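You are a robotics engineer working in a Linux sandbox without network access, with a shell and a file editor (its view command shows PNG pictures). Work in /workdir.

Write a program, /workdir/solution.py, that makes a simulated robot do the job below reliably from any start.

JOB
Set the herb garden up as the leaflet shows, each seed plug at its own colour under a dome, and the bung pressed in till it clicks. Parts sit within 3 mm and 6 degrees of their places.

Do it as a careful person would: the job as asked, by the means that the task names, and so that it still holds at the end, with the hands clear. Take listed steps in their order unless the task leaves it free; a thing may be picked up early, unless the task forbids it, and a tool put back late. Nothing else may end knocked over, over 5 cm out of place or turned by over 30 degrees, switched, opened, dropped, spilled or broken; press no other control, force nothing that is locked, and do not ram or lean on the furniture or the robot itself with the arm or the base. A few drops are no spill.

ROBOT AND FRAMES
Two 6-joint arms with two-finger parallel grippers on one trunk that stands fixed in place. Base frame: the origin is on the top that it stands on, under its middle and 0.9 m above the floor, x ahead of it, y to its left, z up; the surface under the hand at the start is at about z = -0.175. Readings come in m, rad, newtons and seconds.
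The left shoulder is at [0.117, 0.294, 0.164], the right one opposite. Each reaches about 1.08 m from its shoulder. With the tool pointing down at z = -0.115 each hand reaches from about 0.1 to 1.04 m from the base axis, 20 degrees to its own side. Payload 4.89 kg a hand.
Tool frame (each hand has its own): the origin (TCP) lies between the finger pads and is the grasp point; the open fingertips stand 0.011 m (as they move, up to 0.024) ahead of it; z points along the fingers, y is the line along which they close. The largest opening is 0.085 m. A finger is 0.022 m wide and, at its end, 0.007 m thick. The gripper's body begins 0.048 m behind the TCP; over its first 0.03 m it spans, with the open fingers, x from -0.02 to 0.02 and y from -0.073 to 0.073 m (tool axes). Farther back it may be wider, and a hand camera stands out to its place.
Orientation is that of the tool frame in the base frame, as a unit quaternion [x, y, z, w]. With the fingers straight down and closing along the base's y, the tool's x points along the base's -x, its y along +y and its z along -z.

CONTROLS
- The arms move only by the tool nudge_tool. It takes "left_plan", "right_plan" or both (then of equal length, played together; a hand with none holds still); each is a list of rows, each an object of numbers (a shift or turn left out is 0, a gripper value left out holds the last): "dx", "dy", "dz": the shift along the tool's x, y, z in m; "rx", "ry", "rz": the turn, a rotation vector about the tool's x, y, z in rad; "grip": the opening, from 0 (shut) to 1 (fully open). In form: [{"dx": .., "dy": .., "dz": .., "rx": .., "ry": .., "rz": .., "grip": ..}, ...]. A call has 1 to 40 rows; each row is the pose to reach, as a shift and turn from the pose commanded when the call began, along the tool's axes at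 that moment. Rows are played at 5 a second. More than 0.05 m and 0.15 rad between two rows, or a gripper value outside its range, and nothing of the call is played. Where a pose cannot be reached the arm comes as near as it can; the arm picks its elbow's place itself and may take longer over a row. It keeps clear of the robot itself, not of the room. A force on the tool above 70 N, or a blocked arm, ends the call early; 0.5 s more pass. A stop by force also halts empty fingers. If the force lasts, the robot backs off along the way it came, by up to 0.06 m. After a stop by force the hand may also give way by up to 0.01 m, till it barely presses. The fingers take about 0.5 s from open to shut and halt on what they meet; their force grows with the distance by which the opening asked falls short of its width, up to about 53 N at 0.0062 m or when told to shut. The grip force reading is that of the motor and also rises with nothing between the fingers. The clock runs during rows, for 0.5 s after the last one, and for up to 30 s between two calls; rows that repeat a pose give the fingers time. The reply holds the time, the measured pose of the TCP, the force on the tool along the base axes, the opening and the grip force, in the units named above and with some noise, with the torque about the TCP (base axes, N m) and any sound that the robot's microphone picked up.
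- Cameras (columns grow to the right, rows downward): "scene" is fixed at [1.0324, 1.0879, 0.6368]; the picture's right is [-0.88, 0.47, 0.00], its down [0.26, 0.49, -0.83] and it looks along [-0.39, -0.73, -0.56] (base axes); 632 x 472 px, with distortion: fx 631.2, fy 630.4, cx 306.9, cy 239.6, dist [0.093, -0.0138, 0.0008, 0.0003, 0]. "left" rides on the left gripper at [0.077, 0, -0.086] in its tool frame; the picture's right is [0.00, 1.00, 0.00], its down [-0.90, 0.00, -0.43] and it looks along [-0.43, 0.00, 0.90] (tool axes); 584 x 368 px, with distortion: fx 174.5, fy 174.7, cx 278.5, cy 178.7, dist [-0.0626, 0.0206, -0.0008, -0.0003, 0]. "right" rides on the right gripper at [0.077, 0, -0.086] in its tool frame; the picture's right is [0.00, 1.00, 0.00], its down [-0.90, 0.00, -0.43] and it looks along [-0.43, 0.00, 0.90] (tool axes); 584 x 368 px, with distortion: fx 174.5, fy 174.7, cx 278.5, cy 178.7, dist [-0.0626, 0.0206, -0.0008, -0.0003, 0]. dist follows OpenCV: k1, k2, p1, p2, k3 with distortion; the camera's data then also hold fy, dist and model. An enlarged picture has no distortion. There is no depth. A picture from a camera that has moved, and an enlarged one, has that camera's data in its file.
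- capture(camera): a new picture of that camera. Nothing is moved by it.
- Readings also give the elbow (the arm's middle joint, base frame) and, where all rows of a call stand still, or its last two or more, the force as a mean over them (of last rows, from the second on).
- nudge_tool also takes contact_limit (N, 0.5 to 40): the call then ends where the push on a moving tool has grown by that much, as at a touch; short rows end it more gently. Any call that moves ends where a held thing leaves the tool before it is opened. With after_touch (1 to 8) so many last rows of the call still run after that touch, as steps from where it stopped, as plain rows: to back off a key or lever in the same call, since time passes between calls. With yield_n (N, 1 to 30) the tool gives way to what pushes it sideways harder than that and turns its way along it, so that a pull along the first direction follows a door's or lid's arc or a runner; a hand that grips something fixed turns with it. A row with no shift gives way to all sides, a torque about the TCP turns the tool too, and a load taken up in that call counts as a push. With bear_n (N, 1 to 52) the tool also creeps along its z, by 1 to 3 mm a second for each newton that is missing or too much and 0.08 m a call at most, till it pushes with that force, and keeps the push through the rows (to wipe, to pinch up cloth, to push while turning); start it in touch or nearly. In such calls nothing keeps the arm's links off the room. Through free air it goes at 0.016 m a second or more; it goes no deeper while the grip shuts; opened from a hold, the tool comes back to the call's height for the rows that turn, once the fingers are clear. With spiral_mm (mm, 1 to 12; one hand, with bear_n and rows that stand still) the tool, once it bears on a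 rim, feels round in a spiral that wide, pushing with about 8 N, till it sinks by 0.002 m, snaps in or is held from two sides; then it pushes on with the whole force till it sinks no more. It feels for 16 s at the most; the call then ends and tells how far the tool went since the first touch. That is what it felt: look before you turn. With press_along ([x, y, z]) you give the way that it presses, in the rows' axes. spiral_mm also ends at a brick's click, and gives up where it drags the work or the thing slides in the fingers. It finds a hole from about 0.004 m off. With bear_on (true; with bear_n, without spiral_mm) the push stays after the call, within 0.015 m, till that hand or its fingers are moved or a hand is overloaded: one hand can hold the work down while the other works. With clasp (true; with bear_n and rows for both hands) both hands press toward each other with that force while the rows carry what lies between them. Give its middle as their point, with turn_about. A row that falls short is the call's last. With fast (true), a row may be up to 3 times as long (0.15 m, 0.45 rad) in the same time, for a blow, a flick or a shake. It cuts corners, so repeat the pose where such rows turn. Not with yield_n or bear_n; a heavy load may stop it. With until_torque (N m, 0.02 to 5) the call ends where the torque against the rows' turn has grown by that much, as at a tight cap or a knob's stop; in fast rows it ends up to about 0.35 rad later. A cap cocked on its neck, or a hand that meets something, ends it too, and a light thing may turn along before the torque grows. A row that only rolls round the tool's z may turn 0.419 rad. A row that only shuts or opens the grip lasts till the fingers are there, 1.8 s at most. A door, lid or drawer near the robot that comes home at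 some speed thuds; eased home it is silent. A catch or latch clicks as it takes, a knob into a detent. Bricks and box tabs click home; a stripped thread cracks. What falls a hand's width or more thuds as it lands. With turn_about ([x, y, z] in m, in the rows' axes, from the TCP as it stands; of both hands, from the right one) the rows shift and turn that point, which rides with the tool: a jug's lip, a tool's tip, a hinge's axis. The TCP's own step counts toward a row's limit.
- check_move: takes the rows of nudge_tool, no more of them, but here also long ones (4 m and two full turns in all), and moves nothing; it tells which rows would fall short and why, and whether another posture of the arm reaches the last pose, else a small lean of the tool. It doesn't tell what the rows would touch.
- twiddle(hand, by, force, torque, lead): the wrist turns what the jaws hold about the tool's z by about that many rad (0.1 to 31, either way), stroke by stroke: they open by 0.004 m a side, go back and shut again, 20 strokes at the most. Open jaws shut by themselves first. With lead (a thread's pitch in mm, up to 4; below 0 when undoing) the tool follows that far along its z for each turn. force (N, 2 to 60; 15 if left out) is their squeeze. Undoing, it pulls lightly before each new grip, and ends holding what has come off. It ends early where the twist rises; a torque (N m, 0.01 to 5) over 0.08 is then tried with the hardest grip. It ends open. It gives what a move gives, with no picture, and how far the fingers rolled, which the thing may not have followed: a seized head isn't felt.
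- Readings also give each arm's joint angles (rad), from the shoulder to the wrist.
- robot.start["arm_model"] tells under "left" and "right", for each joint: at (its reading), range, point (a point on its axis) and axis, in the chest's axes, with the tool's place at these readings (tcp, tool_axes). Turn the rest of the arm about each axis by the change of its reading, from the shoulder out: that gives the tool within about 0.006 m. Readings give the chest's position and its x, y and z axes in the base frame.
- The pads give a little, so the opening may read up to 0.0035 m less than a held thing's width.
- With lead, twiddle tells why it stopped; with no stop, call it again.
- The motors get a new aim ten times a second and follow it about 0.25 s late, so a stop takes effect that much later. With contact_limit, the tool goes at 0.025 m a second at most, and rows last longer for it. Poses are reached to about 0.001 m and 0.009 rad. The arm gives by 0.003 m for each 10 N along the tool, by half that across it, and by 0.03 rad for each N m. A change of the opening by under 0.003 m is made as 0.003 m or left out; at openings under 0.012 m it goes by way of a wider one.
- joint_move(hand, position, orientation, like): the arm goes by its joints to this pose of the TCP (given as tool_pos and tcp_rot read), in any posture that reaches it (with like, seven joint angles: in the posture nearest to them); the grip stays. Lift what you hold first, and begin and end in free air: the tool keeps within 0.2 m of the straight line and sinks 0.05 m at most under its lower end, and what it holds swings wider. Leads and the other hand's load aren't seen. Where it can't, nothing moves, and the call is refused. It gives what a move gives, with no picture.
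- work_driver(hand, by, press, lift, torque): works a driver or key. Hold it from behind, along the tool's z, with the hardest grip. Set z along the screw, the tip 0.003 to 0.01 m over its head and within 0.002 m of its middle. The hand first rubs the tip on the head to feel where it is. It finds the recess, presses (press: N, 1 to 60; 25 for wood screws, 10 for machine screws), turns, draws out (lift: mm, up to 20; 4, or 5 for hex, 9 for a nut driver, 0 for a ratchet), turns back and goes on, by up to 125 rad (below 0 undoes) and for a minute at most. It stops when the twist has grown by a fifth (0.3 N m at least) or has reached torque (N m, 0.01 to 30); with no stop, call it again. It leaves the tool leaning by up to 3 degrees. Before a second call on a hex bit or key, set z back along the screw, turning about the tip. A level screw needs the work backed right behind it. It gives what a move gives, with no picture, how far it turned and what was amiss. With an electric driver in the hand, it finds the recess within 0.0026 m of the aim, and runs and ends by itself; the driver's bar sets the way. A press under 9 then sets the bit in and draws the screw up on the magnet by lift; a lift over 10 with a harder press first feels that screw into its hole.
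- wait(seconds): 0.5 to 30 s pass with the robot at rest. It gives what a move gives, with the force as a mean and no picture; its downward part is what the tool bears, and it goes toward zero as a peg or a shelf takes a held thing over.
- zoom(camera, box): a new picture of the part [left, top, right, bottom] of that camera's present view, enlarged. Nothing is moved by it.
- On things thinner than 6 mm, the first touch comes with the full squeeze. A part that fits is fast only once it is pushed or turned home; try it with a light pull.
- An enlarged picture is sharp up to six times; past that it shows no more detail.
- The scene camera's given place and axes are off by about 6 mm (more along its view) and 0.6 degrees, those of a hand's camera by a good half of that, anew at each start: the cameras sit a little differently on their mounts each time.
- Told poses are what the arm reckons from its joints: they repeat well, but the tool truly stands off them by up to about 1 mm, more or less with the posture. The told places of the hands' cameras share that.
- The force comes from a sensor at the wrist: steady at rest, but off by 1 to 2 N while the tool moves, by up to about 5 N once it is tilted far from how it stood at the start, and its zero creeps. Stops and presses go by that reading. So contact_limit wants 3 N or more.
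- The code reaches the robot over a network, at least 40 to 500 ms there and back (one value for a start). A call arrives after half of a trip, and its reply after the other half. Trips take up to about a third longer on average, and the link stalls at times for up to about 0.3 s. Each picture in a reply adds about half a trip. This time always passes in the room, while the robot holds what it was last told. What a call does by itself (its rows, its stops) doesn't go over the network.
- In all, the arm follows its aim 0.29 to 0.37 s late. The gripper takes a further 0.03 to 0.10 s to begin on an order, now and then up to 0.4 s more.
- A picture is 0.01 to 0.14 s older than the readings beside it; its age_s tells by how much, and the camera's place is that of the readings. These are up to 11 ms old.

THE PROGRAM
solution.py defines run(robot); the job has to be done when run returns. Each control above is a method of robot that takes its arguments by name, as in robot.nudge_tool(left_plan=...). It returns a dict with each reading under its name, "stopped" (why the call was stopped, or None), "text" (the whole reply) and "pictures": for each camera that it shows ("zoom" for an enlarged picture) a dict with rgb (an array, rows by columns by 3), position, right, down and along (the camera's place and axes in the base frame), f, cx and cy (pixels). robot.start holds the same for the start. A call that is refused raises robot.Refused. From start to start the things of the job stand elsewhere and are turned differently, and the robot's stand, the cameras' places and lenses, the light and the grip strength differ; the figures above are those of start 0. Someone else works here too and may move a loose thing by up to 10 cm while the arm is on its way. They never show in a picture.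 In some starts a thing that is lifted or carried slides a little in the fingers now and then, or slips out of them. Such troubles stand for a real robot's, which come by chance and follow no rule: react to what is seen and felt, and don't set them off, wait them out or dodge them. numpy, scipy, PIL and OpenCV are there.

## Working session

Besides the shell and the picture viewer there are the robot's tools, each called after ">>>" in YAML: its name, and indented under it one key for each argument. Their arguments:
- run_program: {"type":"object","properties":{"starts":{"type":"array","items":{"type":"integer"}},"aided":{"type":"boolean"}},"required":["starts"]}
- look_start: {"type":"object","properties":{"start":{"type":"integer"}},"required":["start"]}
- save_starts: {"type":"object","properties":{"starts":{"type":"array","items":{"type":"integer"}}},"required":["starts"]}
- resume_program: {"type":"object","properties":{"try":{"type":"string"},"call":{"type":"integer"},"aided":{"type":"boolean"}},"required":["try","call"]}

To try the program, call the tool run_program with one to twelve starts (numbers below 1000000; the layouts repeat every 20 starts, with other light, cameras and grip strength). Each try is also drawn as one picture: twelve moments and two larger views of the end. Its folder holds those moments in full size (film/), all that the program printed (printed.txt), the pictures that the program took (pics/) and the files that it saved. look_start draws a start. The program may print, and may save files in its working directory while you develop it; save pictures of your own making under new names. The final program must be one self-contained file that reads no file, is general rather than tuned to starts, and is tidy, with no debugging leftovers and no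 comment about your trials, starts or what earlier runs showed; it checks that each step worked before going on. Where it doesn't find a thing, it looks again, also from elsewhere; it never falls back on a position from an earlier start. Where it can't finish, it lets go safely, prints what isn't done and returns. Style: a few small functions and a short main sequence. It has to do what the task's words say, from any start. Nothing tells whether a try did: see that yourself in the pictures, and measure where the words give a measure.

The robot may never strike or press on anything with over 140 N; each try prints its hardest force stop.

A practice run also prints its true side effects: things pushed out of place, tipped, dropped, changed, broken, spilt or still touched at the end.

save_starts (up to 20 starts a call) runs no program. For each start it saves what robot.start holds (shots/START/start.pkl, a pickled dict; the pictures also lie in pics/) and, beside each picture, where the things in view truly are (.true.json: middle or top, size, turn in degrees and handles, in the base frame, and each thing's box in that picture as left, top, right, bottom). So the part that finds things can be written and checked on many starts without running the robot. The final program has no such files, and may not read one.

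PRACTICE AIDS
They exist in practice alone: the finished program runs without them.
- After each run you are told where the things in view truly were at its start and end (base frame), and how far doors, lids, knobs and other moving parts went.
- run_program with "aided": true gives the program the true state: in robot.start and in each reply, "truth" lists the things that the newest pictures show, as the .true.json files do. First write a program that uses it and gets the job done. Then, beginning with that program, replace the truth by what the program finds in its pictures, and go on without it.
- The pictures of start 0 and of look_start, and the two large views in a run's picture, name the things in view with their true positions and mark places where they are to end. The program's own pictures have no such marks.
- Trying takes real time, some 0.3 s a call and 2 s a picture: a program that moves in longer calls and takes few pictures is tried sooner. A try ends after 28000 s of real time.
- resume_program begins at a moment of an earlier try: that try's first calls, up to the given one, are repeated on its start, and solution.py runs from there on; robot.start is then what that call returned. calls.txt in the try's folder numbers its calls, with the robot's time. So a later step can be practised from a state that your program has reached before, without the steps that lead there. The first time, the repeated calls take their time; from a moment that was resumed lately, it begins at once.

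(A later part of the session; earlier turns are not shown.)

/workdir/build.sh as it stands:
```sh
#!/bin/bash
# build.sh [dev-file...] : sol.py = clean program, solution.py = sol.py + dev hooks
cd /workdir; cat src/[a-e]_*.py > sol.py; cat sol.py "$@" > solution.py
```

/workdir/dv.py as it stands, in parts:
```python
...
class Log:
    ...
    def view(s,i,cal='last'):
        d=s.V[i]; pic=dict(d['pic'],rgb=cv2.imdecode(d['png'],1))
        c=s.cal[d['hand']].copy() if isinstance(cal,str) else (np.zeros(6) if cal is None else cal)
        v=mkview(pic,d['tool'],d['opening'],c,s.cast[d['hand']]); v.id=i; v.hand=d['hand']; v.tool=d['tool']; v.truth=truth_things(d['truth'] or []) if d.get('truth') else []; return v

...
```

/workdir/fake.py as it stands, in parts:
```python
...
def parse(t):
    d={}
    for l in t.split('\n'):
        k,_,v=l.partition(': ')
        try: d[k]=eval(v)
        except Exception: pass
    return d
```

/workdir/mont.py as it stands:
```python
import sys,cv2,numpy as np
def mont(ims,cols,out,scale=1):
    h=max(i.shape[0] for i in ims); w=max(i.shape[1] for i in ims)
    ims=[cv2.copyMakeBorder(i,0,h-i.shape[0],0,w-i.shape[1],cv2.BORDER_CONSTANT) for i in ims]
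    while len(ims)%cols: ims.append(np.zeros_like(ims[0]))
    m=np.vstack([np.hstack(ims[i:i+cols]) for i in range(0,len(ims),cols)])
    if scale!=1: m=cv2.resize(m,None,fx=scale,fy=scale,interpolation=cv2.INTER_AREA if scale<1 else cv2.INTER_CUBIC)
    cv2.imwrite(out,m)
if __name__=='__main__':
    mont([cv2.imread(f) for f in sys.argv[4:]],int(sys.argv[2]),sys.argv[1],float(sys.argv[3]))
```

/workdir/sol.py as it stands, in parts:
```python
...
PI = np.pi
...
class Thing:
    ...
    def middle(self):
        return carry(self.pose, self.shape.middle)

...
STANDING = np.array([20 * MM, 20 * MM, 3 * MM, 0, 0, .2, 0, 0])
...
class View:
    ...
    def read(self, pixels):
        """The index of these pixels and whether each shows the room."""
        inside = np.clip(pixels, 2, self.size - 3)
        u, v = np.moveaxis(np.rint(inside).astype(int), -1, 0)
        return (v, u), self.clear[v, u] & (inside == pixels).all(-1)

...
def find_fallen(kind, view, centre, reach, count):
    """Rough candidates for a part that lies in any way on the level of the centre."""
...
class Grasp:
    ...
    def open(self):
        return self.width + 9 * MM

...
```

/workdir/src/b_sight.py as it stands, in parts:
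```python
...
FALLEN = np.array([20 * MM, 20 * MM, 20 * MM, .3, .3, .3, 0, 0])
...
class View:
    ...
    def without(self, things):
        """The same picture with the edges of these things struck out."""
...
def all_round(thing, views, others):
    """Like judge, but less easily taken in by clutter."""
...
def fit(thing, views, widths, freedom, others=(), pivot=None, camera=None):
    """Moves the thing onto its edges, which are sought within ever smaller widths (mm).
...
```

View /workdir/v/a.png

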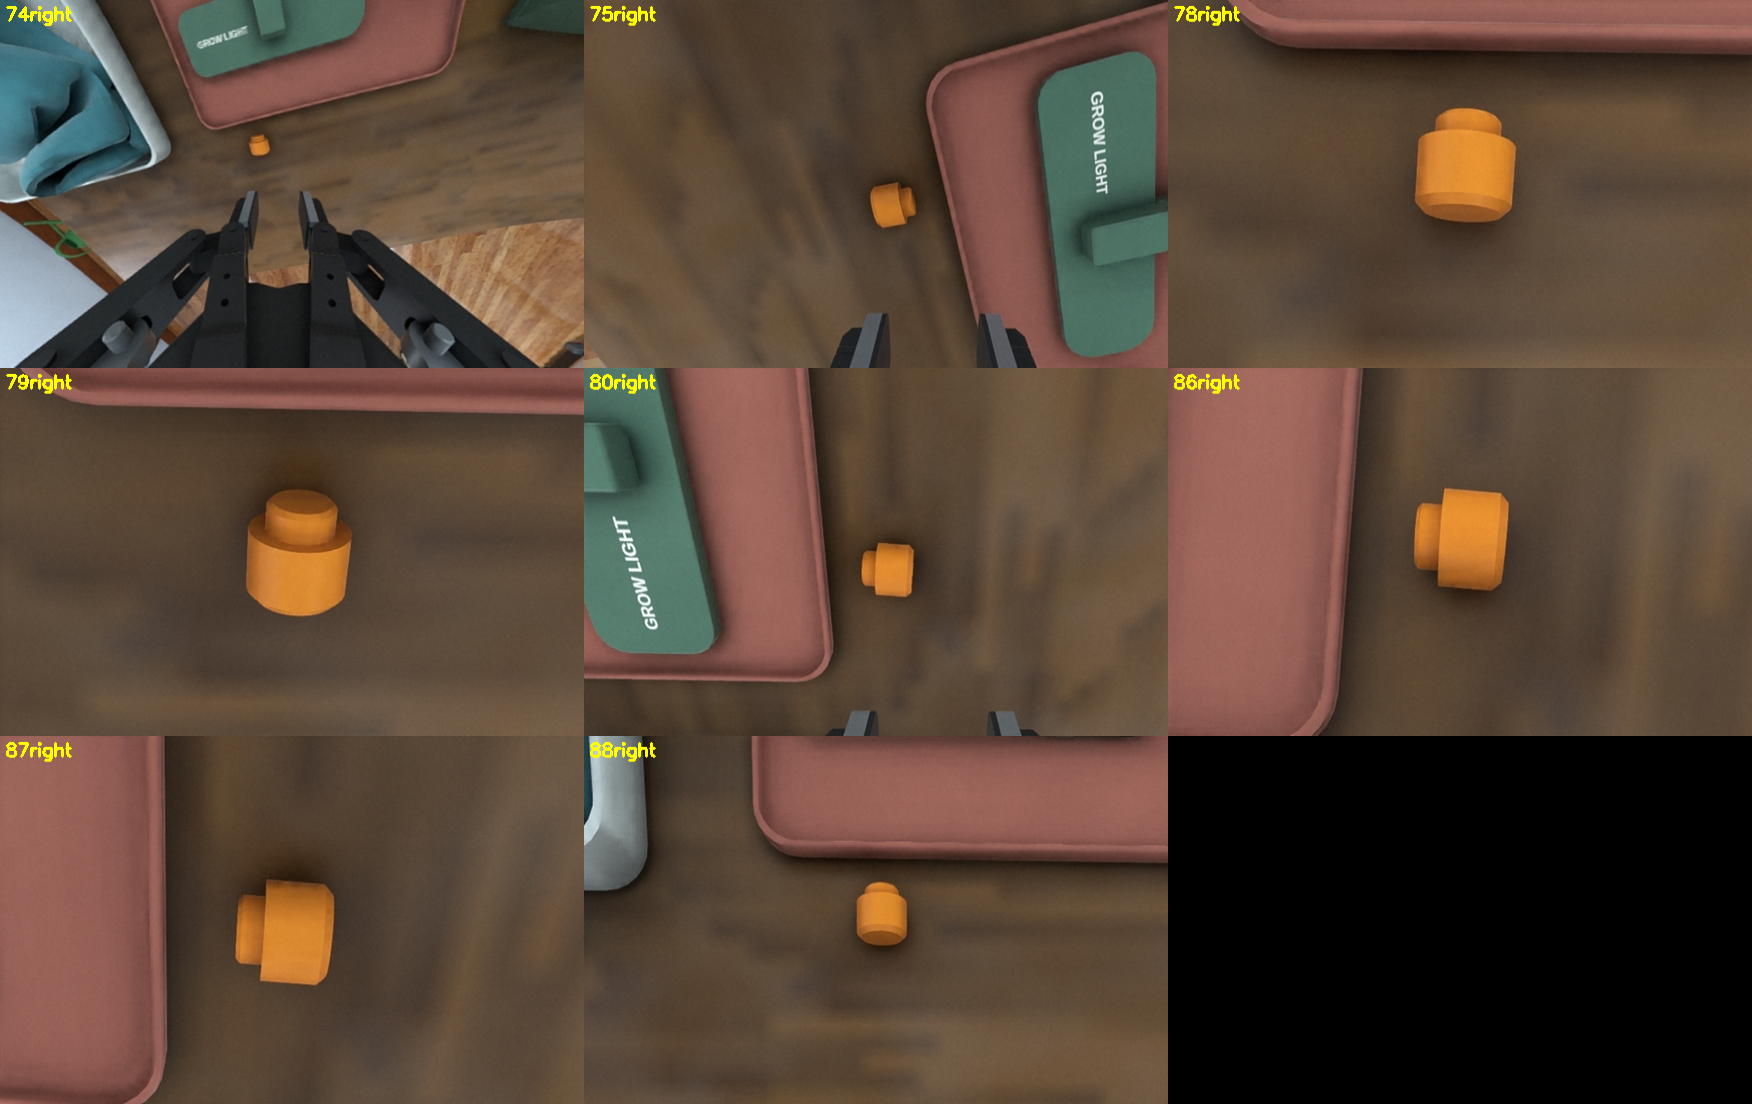

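```bash
cd /workdir && sed -n '/^def find_fallen/,$p' src/b_sight.py; cat > t47.py <<'E'
from dv import *
L=Log('043_start7016'); E=L.L['events']
true=E[3]['found'][0][0]
for n in (0,1,2,3):
    e=E[n]; known=[Thing(k,p) for k,p in e['built']+e['loose']]; built=[Thing(k,p) for k,p in e['built']]
    views=[L.view(i).without(known) for i in e['views']]
    t=fit(Thing('bung',true),views,(3,1.5,1,.6),FALLEN,built)
    print(n,'true: %.2f t%.0f'%(all_round(t,views,known),np.degrees(t.tilt)),(t.middle*1000).round(1),' found:',[('%.0f'%np.degrees(Thing('bung',p).tilt),'%.0f'%np.degrees(np.arctan2(p[1,2],p[0,2])),'%.2f'%s) for p,s in e['found'][:9]])
E
OMP_NUM_THREADS=1 python3 t47.py
```

```text
def find_fallen(kind, view, centre, reach, count):
    """Rough candidates for a part that lies in any way on the level of the centre."""
    shape, eye = SHAPES[kind], view.pose[:3, 3]
    step = 3 * MM if shape.turns else np.clip(reach / 70, 1.2 * MM, 2.2 * MM)
    middle = centre + min(shape.radius, .015) * UP
    grid = ground(middle, reach + shape.span, step, middle[2])
    fields = {colour: edge_map([view], grid, colour) for colour in set(shape.colours)}

    def flat(points):
        return eye + (points - eye) * (middle[2] - eye[2]) / (points[..., 2:] - eye[2])

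    def laid(turn, point):
        """The part turned so, resting on the level, with its middle on the line of sight to the point."""
        height = centre[2] - Thing(kind, turn).points()[:, 2].min()
        return Thing(kind, frame(eye + (point - eye) * (height - eye[2]) / (point[2] - eye[2])) @ turn)

    turns, scores = list(tumbles(kind, step)), []
    for turn in turns:
        points, tangents, colours, weights = view.telling(laid(turn, middle))
        offsets, tangents = (flat(points) - middle) / step, flat(points + 1e-4 * tangents) - flat(points)
        scores.append(sum(correlate(field, *(rows[colours == colour] for rows in (offsets, tangents, weights)))
                          for colour, field in fields.items()) / (weights.sum() + .4))
    scores = np.array(scores) * (np.linalg.norm(grid - middle, axis=2) < reach * 1.2)
    axes, found = np.array(turns)[:, :3, 0 if shape.turns == 1 else 2], []
    while len(found) < count and scores.max() > .1:
        turn, row, column = np.unravel_index(scores.argmax(), scores.shape)
        found.append(laid(turns[turn], grid[row, column]))
        alike = axes @ axes[turn] > (.8 if reach < .1 else -2)
        scores[alike, max(row - 5, 0):row + 6, max(column - 5, 0):column + 6] = 0
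    return found
0 true: 0.53 t92 [ 692.8 -343.4 -164.9]  found: [('2', '162', '0.60'), ('0', '81', '0.60'), ('26', '-5', '0.49'), ('16', '-165', '0.46'), ('72', '177', '0.25'), ('93', '-89', '0.11'), ('93', '-94', '0.11'), ('93', '95', '0.11')]
1 true: 0.49 t88 [ 693.8 -343.3 -164.9]  found: [('5', '132', '0.44'), ('107', '-3', '0.39'), ('27', '-1', '0.38'), ('68', '-3', '0.37'), ('124', '-2', '0.37'), ('176', '101', '0.37'), ('14', '-174', '0.35'), ('67', '-3', '0.34'), ('15', '170', '0.34')]
2 true: 0.65 t91 [ 692.5 -343.9 -164.2]  found: [('7', '-10', '0.48'), ('11', '-93', '0.45'), ('19', '-53', '0.42'), ('22', '95', '0.41'), ('21', '97', '0.40'), ('89', '-180', '0.25'), ('93', '-179', '0.17'), ('112', '85', '0.09')]
3 true: 0.52 t89 [ 693.  -344.3 -164.3]  found: [('89', '-0', '0.52'), ('89', '-0', '0.52'), ('92', '179', '0.30'), ('92', '179', '0.30'), ('14', '68', '0.27'), ('73', '93', '0.26'), ('10', '-40', '0.24'), ('16', '89', '0.24'), ('71', '89', '0.24')]
```

```bash
cd /workdir && cat > t48.py <<'E'
from dv import *
import os,sys
ds=[d for d in sorted(glob.glob('runs/0[234][0-9]_*')) if os.path.exists(d+'/dev.txt') and ' bung [' in ''.join(l for l in open(d+'/dev.txt') if 'CLOSE' in l) and '039_' not in d]
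for d in ds[int(sys.argv[1])::2]:
    L=Log(os.path.basename(d))
    for n,e in enumerate(L.L['events']):
        if e['kind']!='bung' or e['reach']>.1 or not e['views']: continue
        known=[Thing(k,p) for k,p in e['built']+e['loose']]; built=[Thing(k,p) for k,p in e['built']]
        views=[L.view(i).without(known) for i in e['views']]; last=Thing('bung',e['last'])
        floor=e['level']+.003 if last.middle[2]<e['level']+.04 else e['level']+.068
        C=[t for v in views for t in find_fallen('bung',v,np.r_[last.middle[:2],floor],e['reach'],14)]+[last]
        out=[]
        for name,stages in (('now',[((8,5,3,1.5,1,.6),FALLEN)]),('shift first',[((8,5,3),STANDING),((1.5,1,.6),FALLEN)])):
            R=[]
            for c in C:
                t=copy(c)
                for w,fr in stages: fit(t,views,w,fr,built)
                steady=min(abs(t.tilt-x) for x in (0,1.37,1.53,PI))<.1
                R.append((all_round(t,views,known)*(1 if steady else .87),np.degrees(t.tilt)))
            R.sort(reverse=True); out.append('%s %.2f t%.0f'%(name,*R[0]))
        print(os.path.basename(d),n,' | '.join(out),flush=True)
E
(OMP_NUM_THREADS=1 timeout 170 python3 t48.py 0 > o0.txt &  OMP_NUM_THREADS=1 timeout 170 python3 t48.py 1 > o1.txt; wait); cat o0.txt o1.txt
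```

```text
021_start11 3 now 0.70 t0 | shift first 0.73 t0
023_start51 3 now 0.72 t179 | shift first 0.72 t179
023_start51 5 now 0.54 t88 | shift first 0.52 t90
022_start31 7 now 0.80 t1 | shift first 0.81 t3
022_start31 9 now 0.80 t1 | shift first 0.80 t1
022_start31 11 now 0.71 t7 | shift first 0.69 t7
022_start31 13 now 0.77 t2 | shift first 0.77 t1
024_start36 1 now 0.63 t88 | shift first 0.62 t89
```

```bash
cd /workdir && cp -r src src_bak_043 && ./build.sh && cmp sol.py solution.py && wc -l solution.py && awk 'length>120' solution.py; sed -n 1,84p solution.py; python3 -m pyflakes solution.py 2>&1 | head; grep -n -i "open(\|print(\|truth\|pickle\|start [0-9]\|trial\|debug" solution.py; python3 - <<'E'
import ast,re
s=open('/workdir/solution.py').read(); t=ast.parse(s)
names=[n.name for n in ast.walk(t) if isinstance(n,(ast.FunctionDef,ast.ClassDef))]+[x.id for n in t.body if isinstance(n,ast.Assign) for x in ast.walk(n.targets[0]) if isinstance(x,ast.Name)]
print('unused',[n for n in set(names) if len(re.findall(r'\b'+n+r'\b',s))<2])
E
```

```text
1716 solution.py
"""Sets up the herb garden: pump, deck, net cups, seed plugs, domes, bung, post and lamp.

Every part is found by fitting its outline to pictures of the hand cameras. It is measured
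again in the fingers, eased into its place by touch and then checked by sight.
Lengths are in metres, except in the tables of shapes, which are in millimetres.
"""
from collections import Counter
from contextlib import suppress
from copy import copy
from dataclasses import dataclass
from itertools import permutations, product

import cv2
import numpy as np
from scipy.ndimage import maximum_filter
from scipy.spatial.transform import Rotation

MM = 0.001
PI = np.pi
UP = np.array([0., 0, 1])


class Stuck(Exception):
    """The job cannot go on."""


class Slipped(Exception):
    """A part has left the fingers; the arguments are the poses from which it may have fallen."""


# ---------------------------------------------------------------- frames

def frame(place=(0, 0, 0), turn=(0, 0, 0)):
    """The 4x4 frame with this origin and this rotation vector."""
    result = np.eye(4)
    result[:3, :3] = cv2.Rodrigues(np.array(turn, float))[0]
    result[:3, 3] = place
    return result


def spin(yaw):
    return frame(turn=(0, 0, yaw))


def raised(pose, height):
    return frame((0, 0, height)) @ pose


def carry(pose, points):
    return np.asarray(points) @ pose[:3, :3].T + pose[:3, 3]


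def turn_of(pose):
    return Rotation.from_matrix(pose[:3, :3]).as_rotvec()


def gap(pose, other):
    return np.linalg.norm(pose[:3, 3] - other[:3, 3])


def skew(pose, other):
    return np.linalg.norm(turn_of(inverse(pose) @ other))


def unit(vectors):
    return vectors / (np.linalg.norm(vectors, axis=-1, keepdims=True) + 1e-12)


def wrap(angle):
    return (angle + PI) % (2 * PI) - PI


inverse = np.linalg.inv


# ---------------------------------------------------------------- the kit

# hue, its tolerance (degrees), least and most saturation, least and most brightness
COLOURS = {
    'sage': (142, 38, .12, .5, .15, 1), 'cream': (0, 360, 0, .28, .45, 1),
    'black': (0, 360, 0, .6, 0, .2), 'dark': (0, 360, 0, .8, 0, .55),
    'teal': (184, 16, .25, 1, .4, 1), 'orange': (32, 14, .4, 1, .62, 1),
    'green': (112, 20, .28, 1, .35, 1), 'yellow': (52, 12, .42, 1, .55, 1),
    'red': (2, 12, .58, 1, .45, 1), 'purple': (272, 24, .28, 1, .3, 1),
python3.13: No module named pyflakes
409:            trials = pixels + width * (moves[:, None, :2] + .6 * moves[:, None, 2:] * spokes)
410:            scores = self.evidence(trials[:, ::2], normals[::2], colours[::2])[0].sum(1)
411:            pixels, width = trials[np.argmax(scores * (1 - .1 * (moves ** 2).sum(1)))], max(3, width / 3)
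1240:    def open(self):
1715:        print(f'Stopped: {reason}. Not done:', ', '.join(f'{count} x {kind}' for kind, count in left.items()))
unused ['run']
```

```bash
cd /workdir && sed -i 's/\btrials\b/shifted/g' src/b_sight.py && ./build.sh && awk 'length>120' solution.py; python3 -c "import solution" && md5sum solution.py && cp solution.py final_044.py; cat fin1.py
```

```text
99a26a45213acaee575167b7fe6b2fa4  solution.py
"""fin1.py RUN... : last picture of each run -> v/a.png"""
import sys,glob,cv2
from mont import mont
ims=[]
for r in sys.argv[1:]:
    p=sorted(glob.glob(f'runs/{r}/pics/*.png'),key=lambda p:int(p.split('/')[-1].split('_')[0]))[-1]
    i=cv2.imread(p); i=cv2.resize(i,(int(i.shape[1]*330/i.shape[0]),330),interpolation=cv2.INTER_AREA); cv2.putText(i,r,(5,20),0,.6,(0,255,255),2); ims.append(i)
mont(ims,4,'v/a.png')
```

>>> run_program:
  starts: [8200,8207,8211,8214]

```text
start 8200: the program ran to its end; ended at 1226 s after 515 calls; force stops 0; side effects: none; picture: runs/044_start8200/film.png
truly, at the start (base frame, m): herb garden tank middle [0.534, 0.047, -0.14], turned 63.0 degrees; little water pump middle [0.637, -0.155, -0.149], turned 90.0 degrees; planting deck middle [0.435, -0.255, -0.158], turned 90.0 degrees; black net cup middle [0.404, 0.259, -0.15], turned 90.0 degrees; basil seed plug middle [0.478, 0.387, -0.144], turned 90.0 degrees; clear sprouting dome middle [0.404, 0.451, -0.154], turned 90.0 degrees; black net cup middle [0.404, 0.387, -0.15], turned 90.0 degrees; chive seed plug middle [0.794, 0.311, -0.148], turned 115.0 degrees; clear sprouting dome middle [0.478, 0.259, -0.154], turned 90.0 degrees; black net cup middle [0.478, 0.323, -0.15], turned 90.0 degrees; dill seed plug middle [0.404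, 0.323, -0.144], turned 90.0 degrees; clear sprouting dome middle [0.552, 0.387, -0.154], turned 90.0 degrees; black net cup middle [0.478, 0.451, -0.15], turned 90.0 degrees; mint seed plug middle [0.602, 0.333, -0.144], turned 104.0 degrees; clear sprouting dome middle [0.626, 0.259, -0.154], turned 90.0 degrees; black net cup middle [0.552, 0.259, -0.15], turned 90.0 degrees
truly, at the end (base frame, m): herb garden tank middle [0.534, 0.047, -0.14], turned 63.0 degrees; little water pump middle [0.521, -0.015, -0.141], turned 79.0 degrees; planting deck middle [0.549, 0.039, -0.1], turned 63.0 degrees; black net cup middle [0.552, -0.013, -0.116], turned 64.0 degrees; basil seed plug middle [0.486, -0.031, -0.106], turned 49.0 degrees; clear sprouting dome middle [0.528, 0.049, -0.087], turned 34.0 degrees; black net cup middle [0.487, -0.032, -0.116], turned -16.0 degrees; chive seed plug middle [0.553, -0.013, -0.106], turned 88.0 degrees; clear sprouting dome middle [0.593, 0.069, -0.087], turned 18.0 degrees; black net cup middle [0.527, 0.049, -0.116], turned 64.0 degrees; dill seed plug middle [0.528, 0.049, -0.106], turned 64.0 degrees; clear sprouting dome middle [0.569, 0.133, -0.087], turned 64.0 degrees; black net cup middle [0.593, 0.069, -0.116], turned 47.0 degrees; mint seed plug middle [0.593, 0.07, -0.106], turned 78.0 degrees; clear sprouting dome middle [0.552, -0.013, -0.087], turned -26.0 degrees; black net cup middle [0.569, 0.133, -0.116], turned 124.0 degrees

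start 8207: the program ran to its end; ended at 1314 s after 531 calls; force stops 0; side effects: none; picture: runs/044_start8207/film.png
truly, at the start (base frame, m): herb garden tank middle [0.591, -0.074, -0.14], turned -179.0 degrees; little water pump middle [0.626, -0.259, -0.149], turned 91.0 degrees; planting deck middle [0.425, -0.362, -0.158], turned 91.0 degrees; black net cup middle [0.404, 0.159, -0.15], turned 90.0 degrees; basil seed plug middle [0.478, 0.287, -0.144], turned 90.0 degrees; clear sprouting dome middle [0.404, 0.351, -0.154], turned 90.0 degrees; black net cup middle [0.404, 0.287, -0.15], turned 90.0 degrees; chive seed plug middle [0.786, 0.233, -0.148], turned -89.0 degrees; clear sprouting dome middle [0.478, 0.159, -0.154], turned 90.0 degrees; black net cup middle [0.478, 0.223, -0.15], turned 90.0 degrees; dill seed plug middle [0.404, 0.223, -0.144], turned 90.0 degrees; clear sprouting dome middle [0.552, 0.287, -0.154], turned 90.0 degrees; black net cup middle [0.478, 0.351, -0.15], turned 90.0 degrees; mint seed plug middle [0.552, 0.223, -0.144], turned 90.0 degrees; clear sprouting dome middle [0.626, 0.159, -0.154], turned 90.0 degrees; black net cup middle [0.552, 0.159, -0.15], turned 90.0 degrees
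truly, at the end (base frame, m): herb garden tank middle [0.591, -0.074, -0.14], turned -179.0 degrees; little water pump middle [0.651, -0.057, -0.141], turned 151.0 degrees; planting deck middle [0.59, -0.058, -0.1], turned -179.0 degrees; black net cup middle [0.545, -0.032, -0.116], turned 76.0 degrees; basil seed plug middle [0.684, -0.081, -0.106], turned 60.0 degrees; clear sprouting dome middle [0.684, -0.08, -0.087], turned 45.0 degrees; black net cup middle [0.592, -0.082, -0.116], turned 53.0 degrees; chive seed plug middle [0.637, -0.032, -0.106], turned -119.0 degrees; clear sprouting dome middle [0.5, -0.084, -0.087], turned 76.0 degrees; black net cup middle [0.499, -0.083, -0.116], turned 76.0 degrees; dill seed plug middle [0.593, -0.082, -0.106], turned 76.0 degrees; clear sprouting dome middle [0.593, -0.082, -0.087], turned 45.0 degrees; black net cup middle [0.683, -0.08, -0.116], turned 45.0 degrees; mint seed plug middle [0.545, -0.033, -0.106], turned 59.0 degrees; clear sprouting dome middle [0.636, -0.031, -0.087], turned 107.0 degrees; black net cup middle [0.636, -0.031, -0.116], turned 78.0 degrees

start 8211: the program ran to its end; ended at 2429 s after 794 calls; force stops 0; side effects: none; picture: runs/044_start8211/film.png
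truly, at the start (base frame, m): herb garden tank middle [0.253, 0.08, 0.035], turned 15.0 degrees; little water pump middle [0.206, 0.308, 0.026], turned -92.0 degrees; planting deck middle [0.412, 0.4, 0.017], turned -92.0 degrees; black net cup middle [0.446, -0.109, 0.025], turned -90.0 degrees; basil seed plug middle [0.372, -0.237, 0.031], turned -90.0 degrees; clear sprouting dome middle [0.446, -0.301, 0.021], turned -90.0 degrees; black net cup middle [0.446, -0.237, 0.025], turned -90.0 degrees; chive seed plug middle [0.059, -0.157, 0.027], turned 56.0 degrees; clear sprouting dome middle [0.372, -0.109, 0.021], turned -90.0 degrees; black net cup middle [0.372, -0.173, 0.025], turned -90.0 degrees; dill seed plug middle [0.446, -0.173, 0.031], turned -90.0 degrees; clear sprouting dome middle [0.298, -0.237, 0.021], turned -90.0 degrees; black net cup middle [0.372, -0.301, 0.025], turned -90.0 degrees; mint seed plug middle [0.27, -0.181, 0.031], turned -34.0 degrees; clear sprouting dome middle [0.224, -0.109, 0.021], turned -90.0 degrees; black net cup middle [0.298, -0.109, 0.025], turned -90.0 degrees
truly, at the end (base frame, m): herb garden tank middle [0.253, 0.08, 0.035], turned 15.0 degrees; planting deck middle [0.258, 0.063, 0.075], turned 15.0 degrees; black net cup middle [0.163, 0.061, 0.059], turned -59.0 degrees; basil seed plug middle [0.164, 0.061, 0.069], turned -75.0 degrees; clear sprouting dome middle [0.222, 0.026, 0.088], turned -60.0 degrees; black net cup middle [0.34, 0.11, 0.059], turned -45.0 degrees; chive seed plug middle [0.222, 0.027, 0.069], turned 117.0 degrees; clear sprouting dome middle [0.341, 0.111, 0.088], turned -74.0 degrees; black net cup middle [0.222, 0.026, 0.059], turned -48.0 degrees; dill seed plug middle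 [0.252, 0.086, 0.069], turned -45.0 degrees; clear sprouting dome middle [0.253, 0.086, 0.088], turned -46.0 degrees; black net cup middle [0.253, 0.085, 0.059], turned -31.0 degrees; clear sprouting dome middle [0.163, 0.061, 0.088], turned -75.0 degrees; thyme seed plug middle [0.341, 0.111, 0.069], turned -44.0 degrees; clear sprouting dome middle [0.31, 0.05, 0.088], turned -59.0 degrees; square lamp post middle [0.237, 0.141, 0.118], turned 105.0 degrees

start 8214: the program ran to its end; ended at 1270 s after 545 calls; force stops 0; side effects: none; picture: runs/044_start8214/film.png
truly, at the start (base frame, m): herb garden tank middle [0.552, -0.05, -0.14], turned 117.0 degrees; little water pump middle [0.618, -0.258, -0.149], turned 93.0 degrees; planting deck middle [0.422, -0.368, -0.158], turned 93.0 degrees; black net cup middle [0.404, 0.159, -0.15], turned 90.0 degrees; basil seed plug middle [0.478, 0.287, -0.144], turned 90.0 degrees; clear sprouting dome middle [0.404, 0.351, -0.154], turned 90.0 degrees; black net cup middle [0.404, 0.287, -0.15], turned 90.0 degrees; chive seed plug middle [0.74, 0.227, -0.148], turned -11.0 degrees; clear sprouting dome middle [0.478, 0.159, -0.154], turned 90.0 degrees; black net cup middle [0.478, 0.223, -0.15], turned 90.0 degrees; dill seed plug middle [0.404, 0.223, -0.144], turned 90.0 degrees; clear sprouting dome middle [0.552, 0.287, -0.154], turned 90.0 degrees; black net cup middle [0.478, 0.351, -0.15], turned 90.0 degrees; mint seed plug middle [0.552, 0.223, -0.144], turned 90.0 degrees; clear sprouting dome middle [0.626, 0.159, -0.154], turned 90.0 degrees; black net cup middle [0.552, 0.159, -0.15], turned 90.0 degrees
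truly, at the end (base frame, m): herb garden tank middle [0.552, -0.05, -0.14], turned 117.0 degrees; little water pump middle [0.594, -0.097, -0.141], turned 165.0 degrees; planting deck middle [0.568, -0.043, -0.1], turned 117.0 degrees; black net cup middle [0.571, 0.009, -0.116], turned 87.0 degrees; basil seed plug middle [0.587, -0.137, -0.106], turned 49.0 degrees; clear sprouting dome middle [0.588, -0.136, -0.087], turned 40.0 degrees; black net cup middle [0.506, 0.028, -0.116], turned 56.0 degrees; chive seed plug middle [0.613, -0.073, -0.106], turned -45.0 degrees; clear sprouting dome middle [0.612, -0.072, -0.087], turned 42.0 degrees; black net cup middle [0.546, -0.054, -0.116], turned 73.0 degrees; dill seed plug middle [0.547, -0.054, -0.106], turned 72.0 degrees; clear sprouting dome middle [0.506, 0.028, -0.087], turned 57.0 degrees; black net cup middle [0.587, -0.136, -0.116], turned 40.0 degrees; mint seed plug middle [0.57, 0.009, -0.106], turned 55.0 degrees; clear sprouting dome middle [0.571, 0.009, -0.087], turned 43.0 degrees; black net cup middle [0.612, -0.072, -0.116], turned 73.0 degrees
```

```bash
cd /workdir; md5sum solution.py; ls runs/044_start8211 runs/044_start8211/film; for r in runs/044_*; do echo "$r: $(wc -c < $r/printed.txt) bytes printed, $(ls $r/pics/*.png | wc -l) pics"; done; ls runs/044_start8200/pics | tail -12; cat > fin2.py <<'E'
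"""fin2.py RUN... : per run, the program's own check pictures of bung, post and lamp (last pictures) -> v/a.png"""
import sys,glob,cv2,numpy as np
rows=[]
for r in sys.argv[1:]:
    ps=sorted(glob.glob(f'runs/{r}/pics/*.png'),key=lambda p:int(p.split('/')[-1].split('_')[0]))[-10:]
    ims=[cv2.resize(cv2.imread(p),(365,230),interpolation=cv2.INTER_AREA) for p in ps]; cv2.putText(ims[0],r,(5,20),0,.6,(0,255,255),2)
    rows+=[np.hstack(ims[:5]),np.hstack(ims[5:])]
cv2.imwrite('v/a.png',np.vstack(rows))
E
python3 fin2.py 044_start8200 044_start8207 044_start8211 044_start8214
```

```text
99a26a45213acaee575167b7fe6b2fa4  solution.py
runs/044_start8211:
calls.txt
film
film.png
pics
printed.txt
solution.py

runs/044_start8211/film:
00_0s.png
01_69s.png
02_125s.png
03_221s.png
04_383s.png
05_540s.png
06_829s.png
07_1150s.png
08_1427s.png
09_1685s.png
10_2095s.png
11_2429s.png
runs/044_start8200: 0 bytes printed, 83 pics
runs/044_start8207: 0 bytes printed, 86 pics
runs/044_start8211: 0 bytes printed, 171 pics
runs/044_start8214: 0 bytes printed, 91 pics
511_zoom.json
511_zoom.png
521_zoom.json
521_zoom.png
534_zoom.json
534_zoom.png
537_zoom.json
537_zoom.png
548_zoom.json
548_zoom.png
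561_zoom.json
561_zoom.png
```

View /workdir/v/a.png

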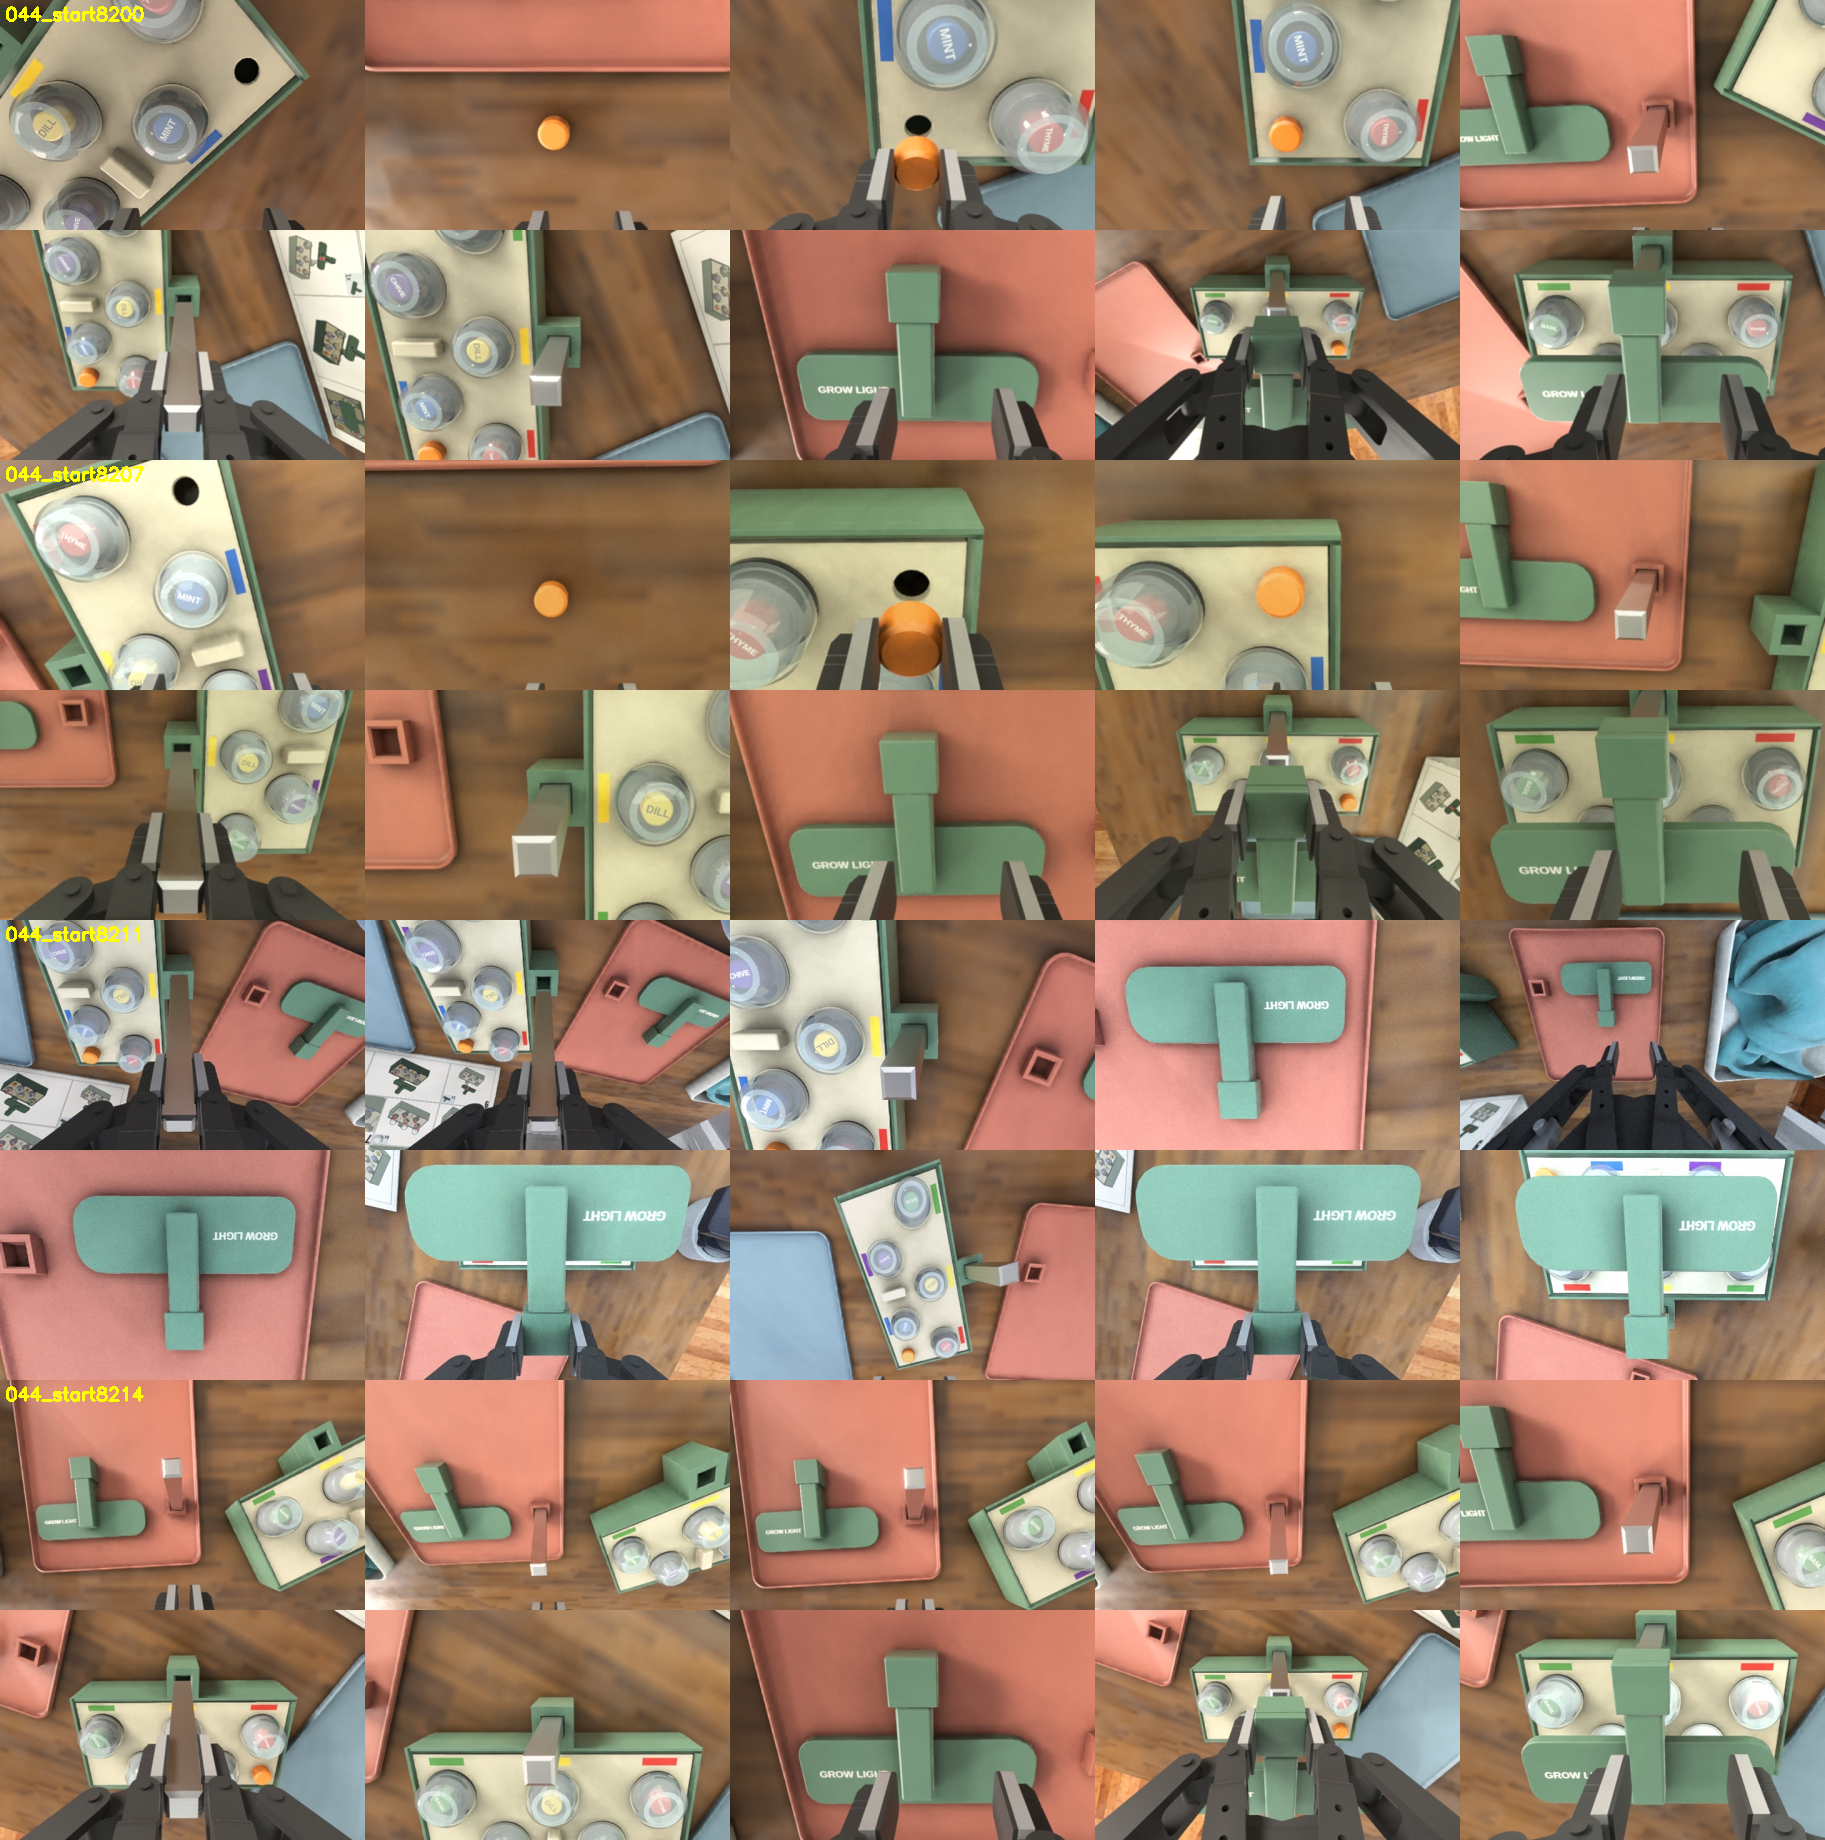

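```bash
cd /workdir && cat > sheet.py <<'E'
"""sheet.py RUN first last : contact sheet of the program's pictures with times"""
import sys,glob,cv2,numpy as np
r=sys.argv[1]; ps=sorted(glob.glob(f'runs/{r}/pics/*.png'),key=lambda p:int(p.split('/')[-1].split('_')[0]))
ps=[p for p in ps if not p.split('/')[-1].startswith('000')]
T=[l.split()[1] for l in open(f'runs/{r}/calls.txt') if l.split()[-1] in('zoom','capture')]
ims=[]
for k,(p,t) in list(enumerate(zip(ps,T)))[int(sys.argv[2]):int(sys.argv[3])]:
    i=cv2.resize(cv2.imread(p),(190,120),interpolation=cv2.INTER_AREA); cv2.putText(i,f'{k} {float(t):.0f}s',(3,13),0,.45,(0,255,255),1); ims.append(i)
while len(ims)%10: ims.append(0*ims[0])
cv2.imwrite('v/a.png',np.vstack([np.hstack(ims[i:i+10]) for i in range(0,len(ims),10)])); print(len(ps),len(T))
E
python3 sheet.py 044_start8211 10 160
```

```text
168 168
```

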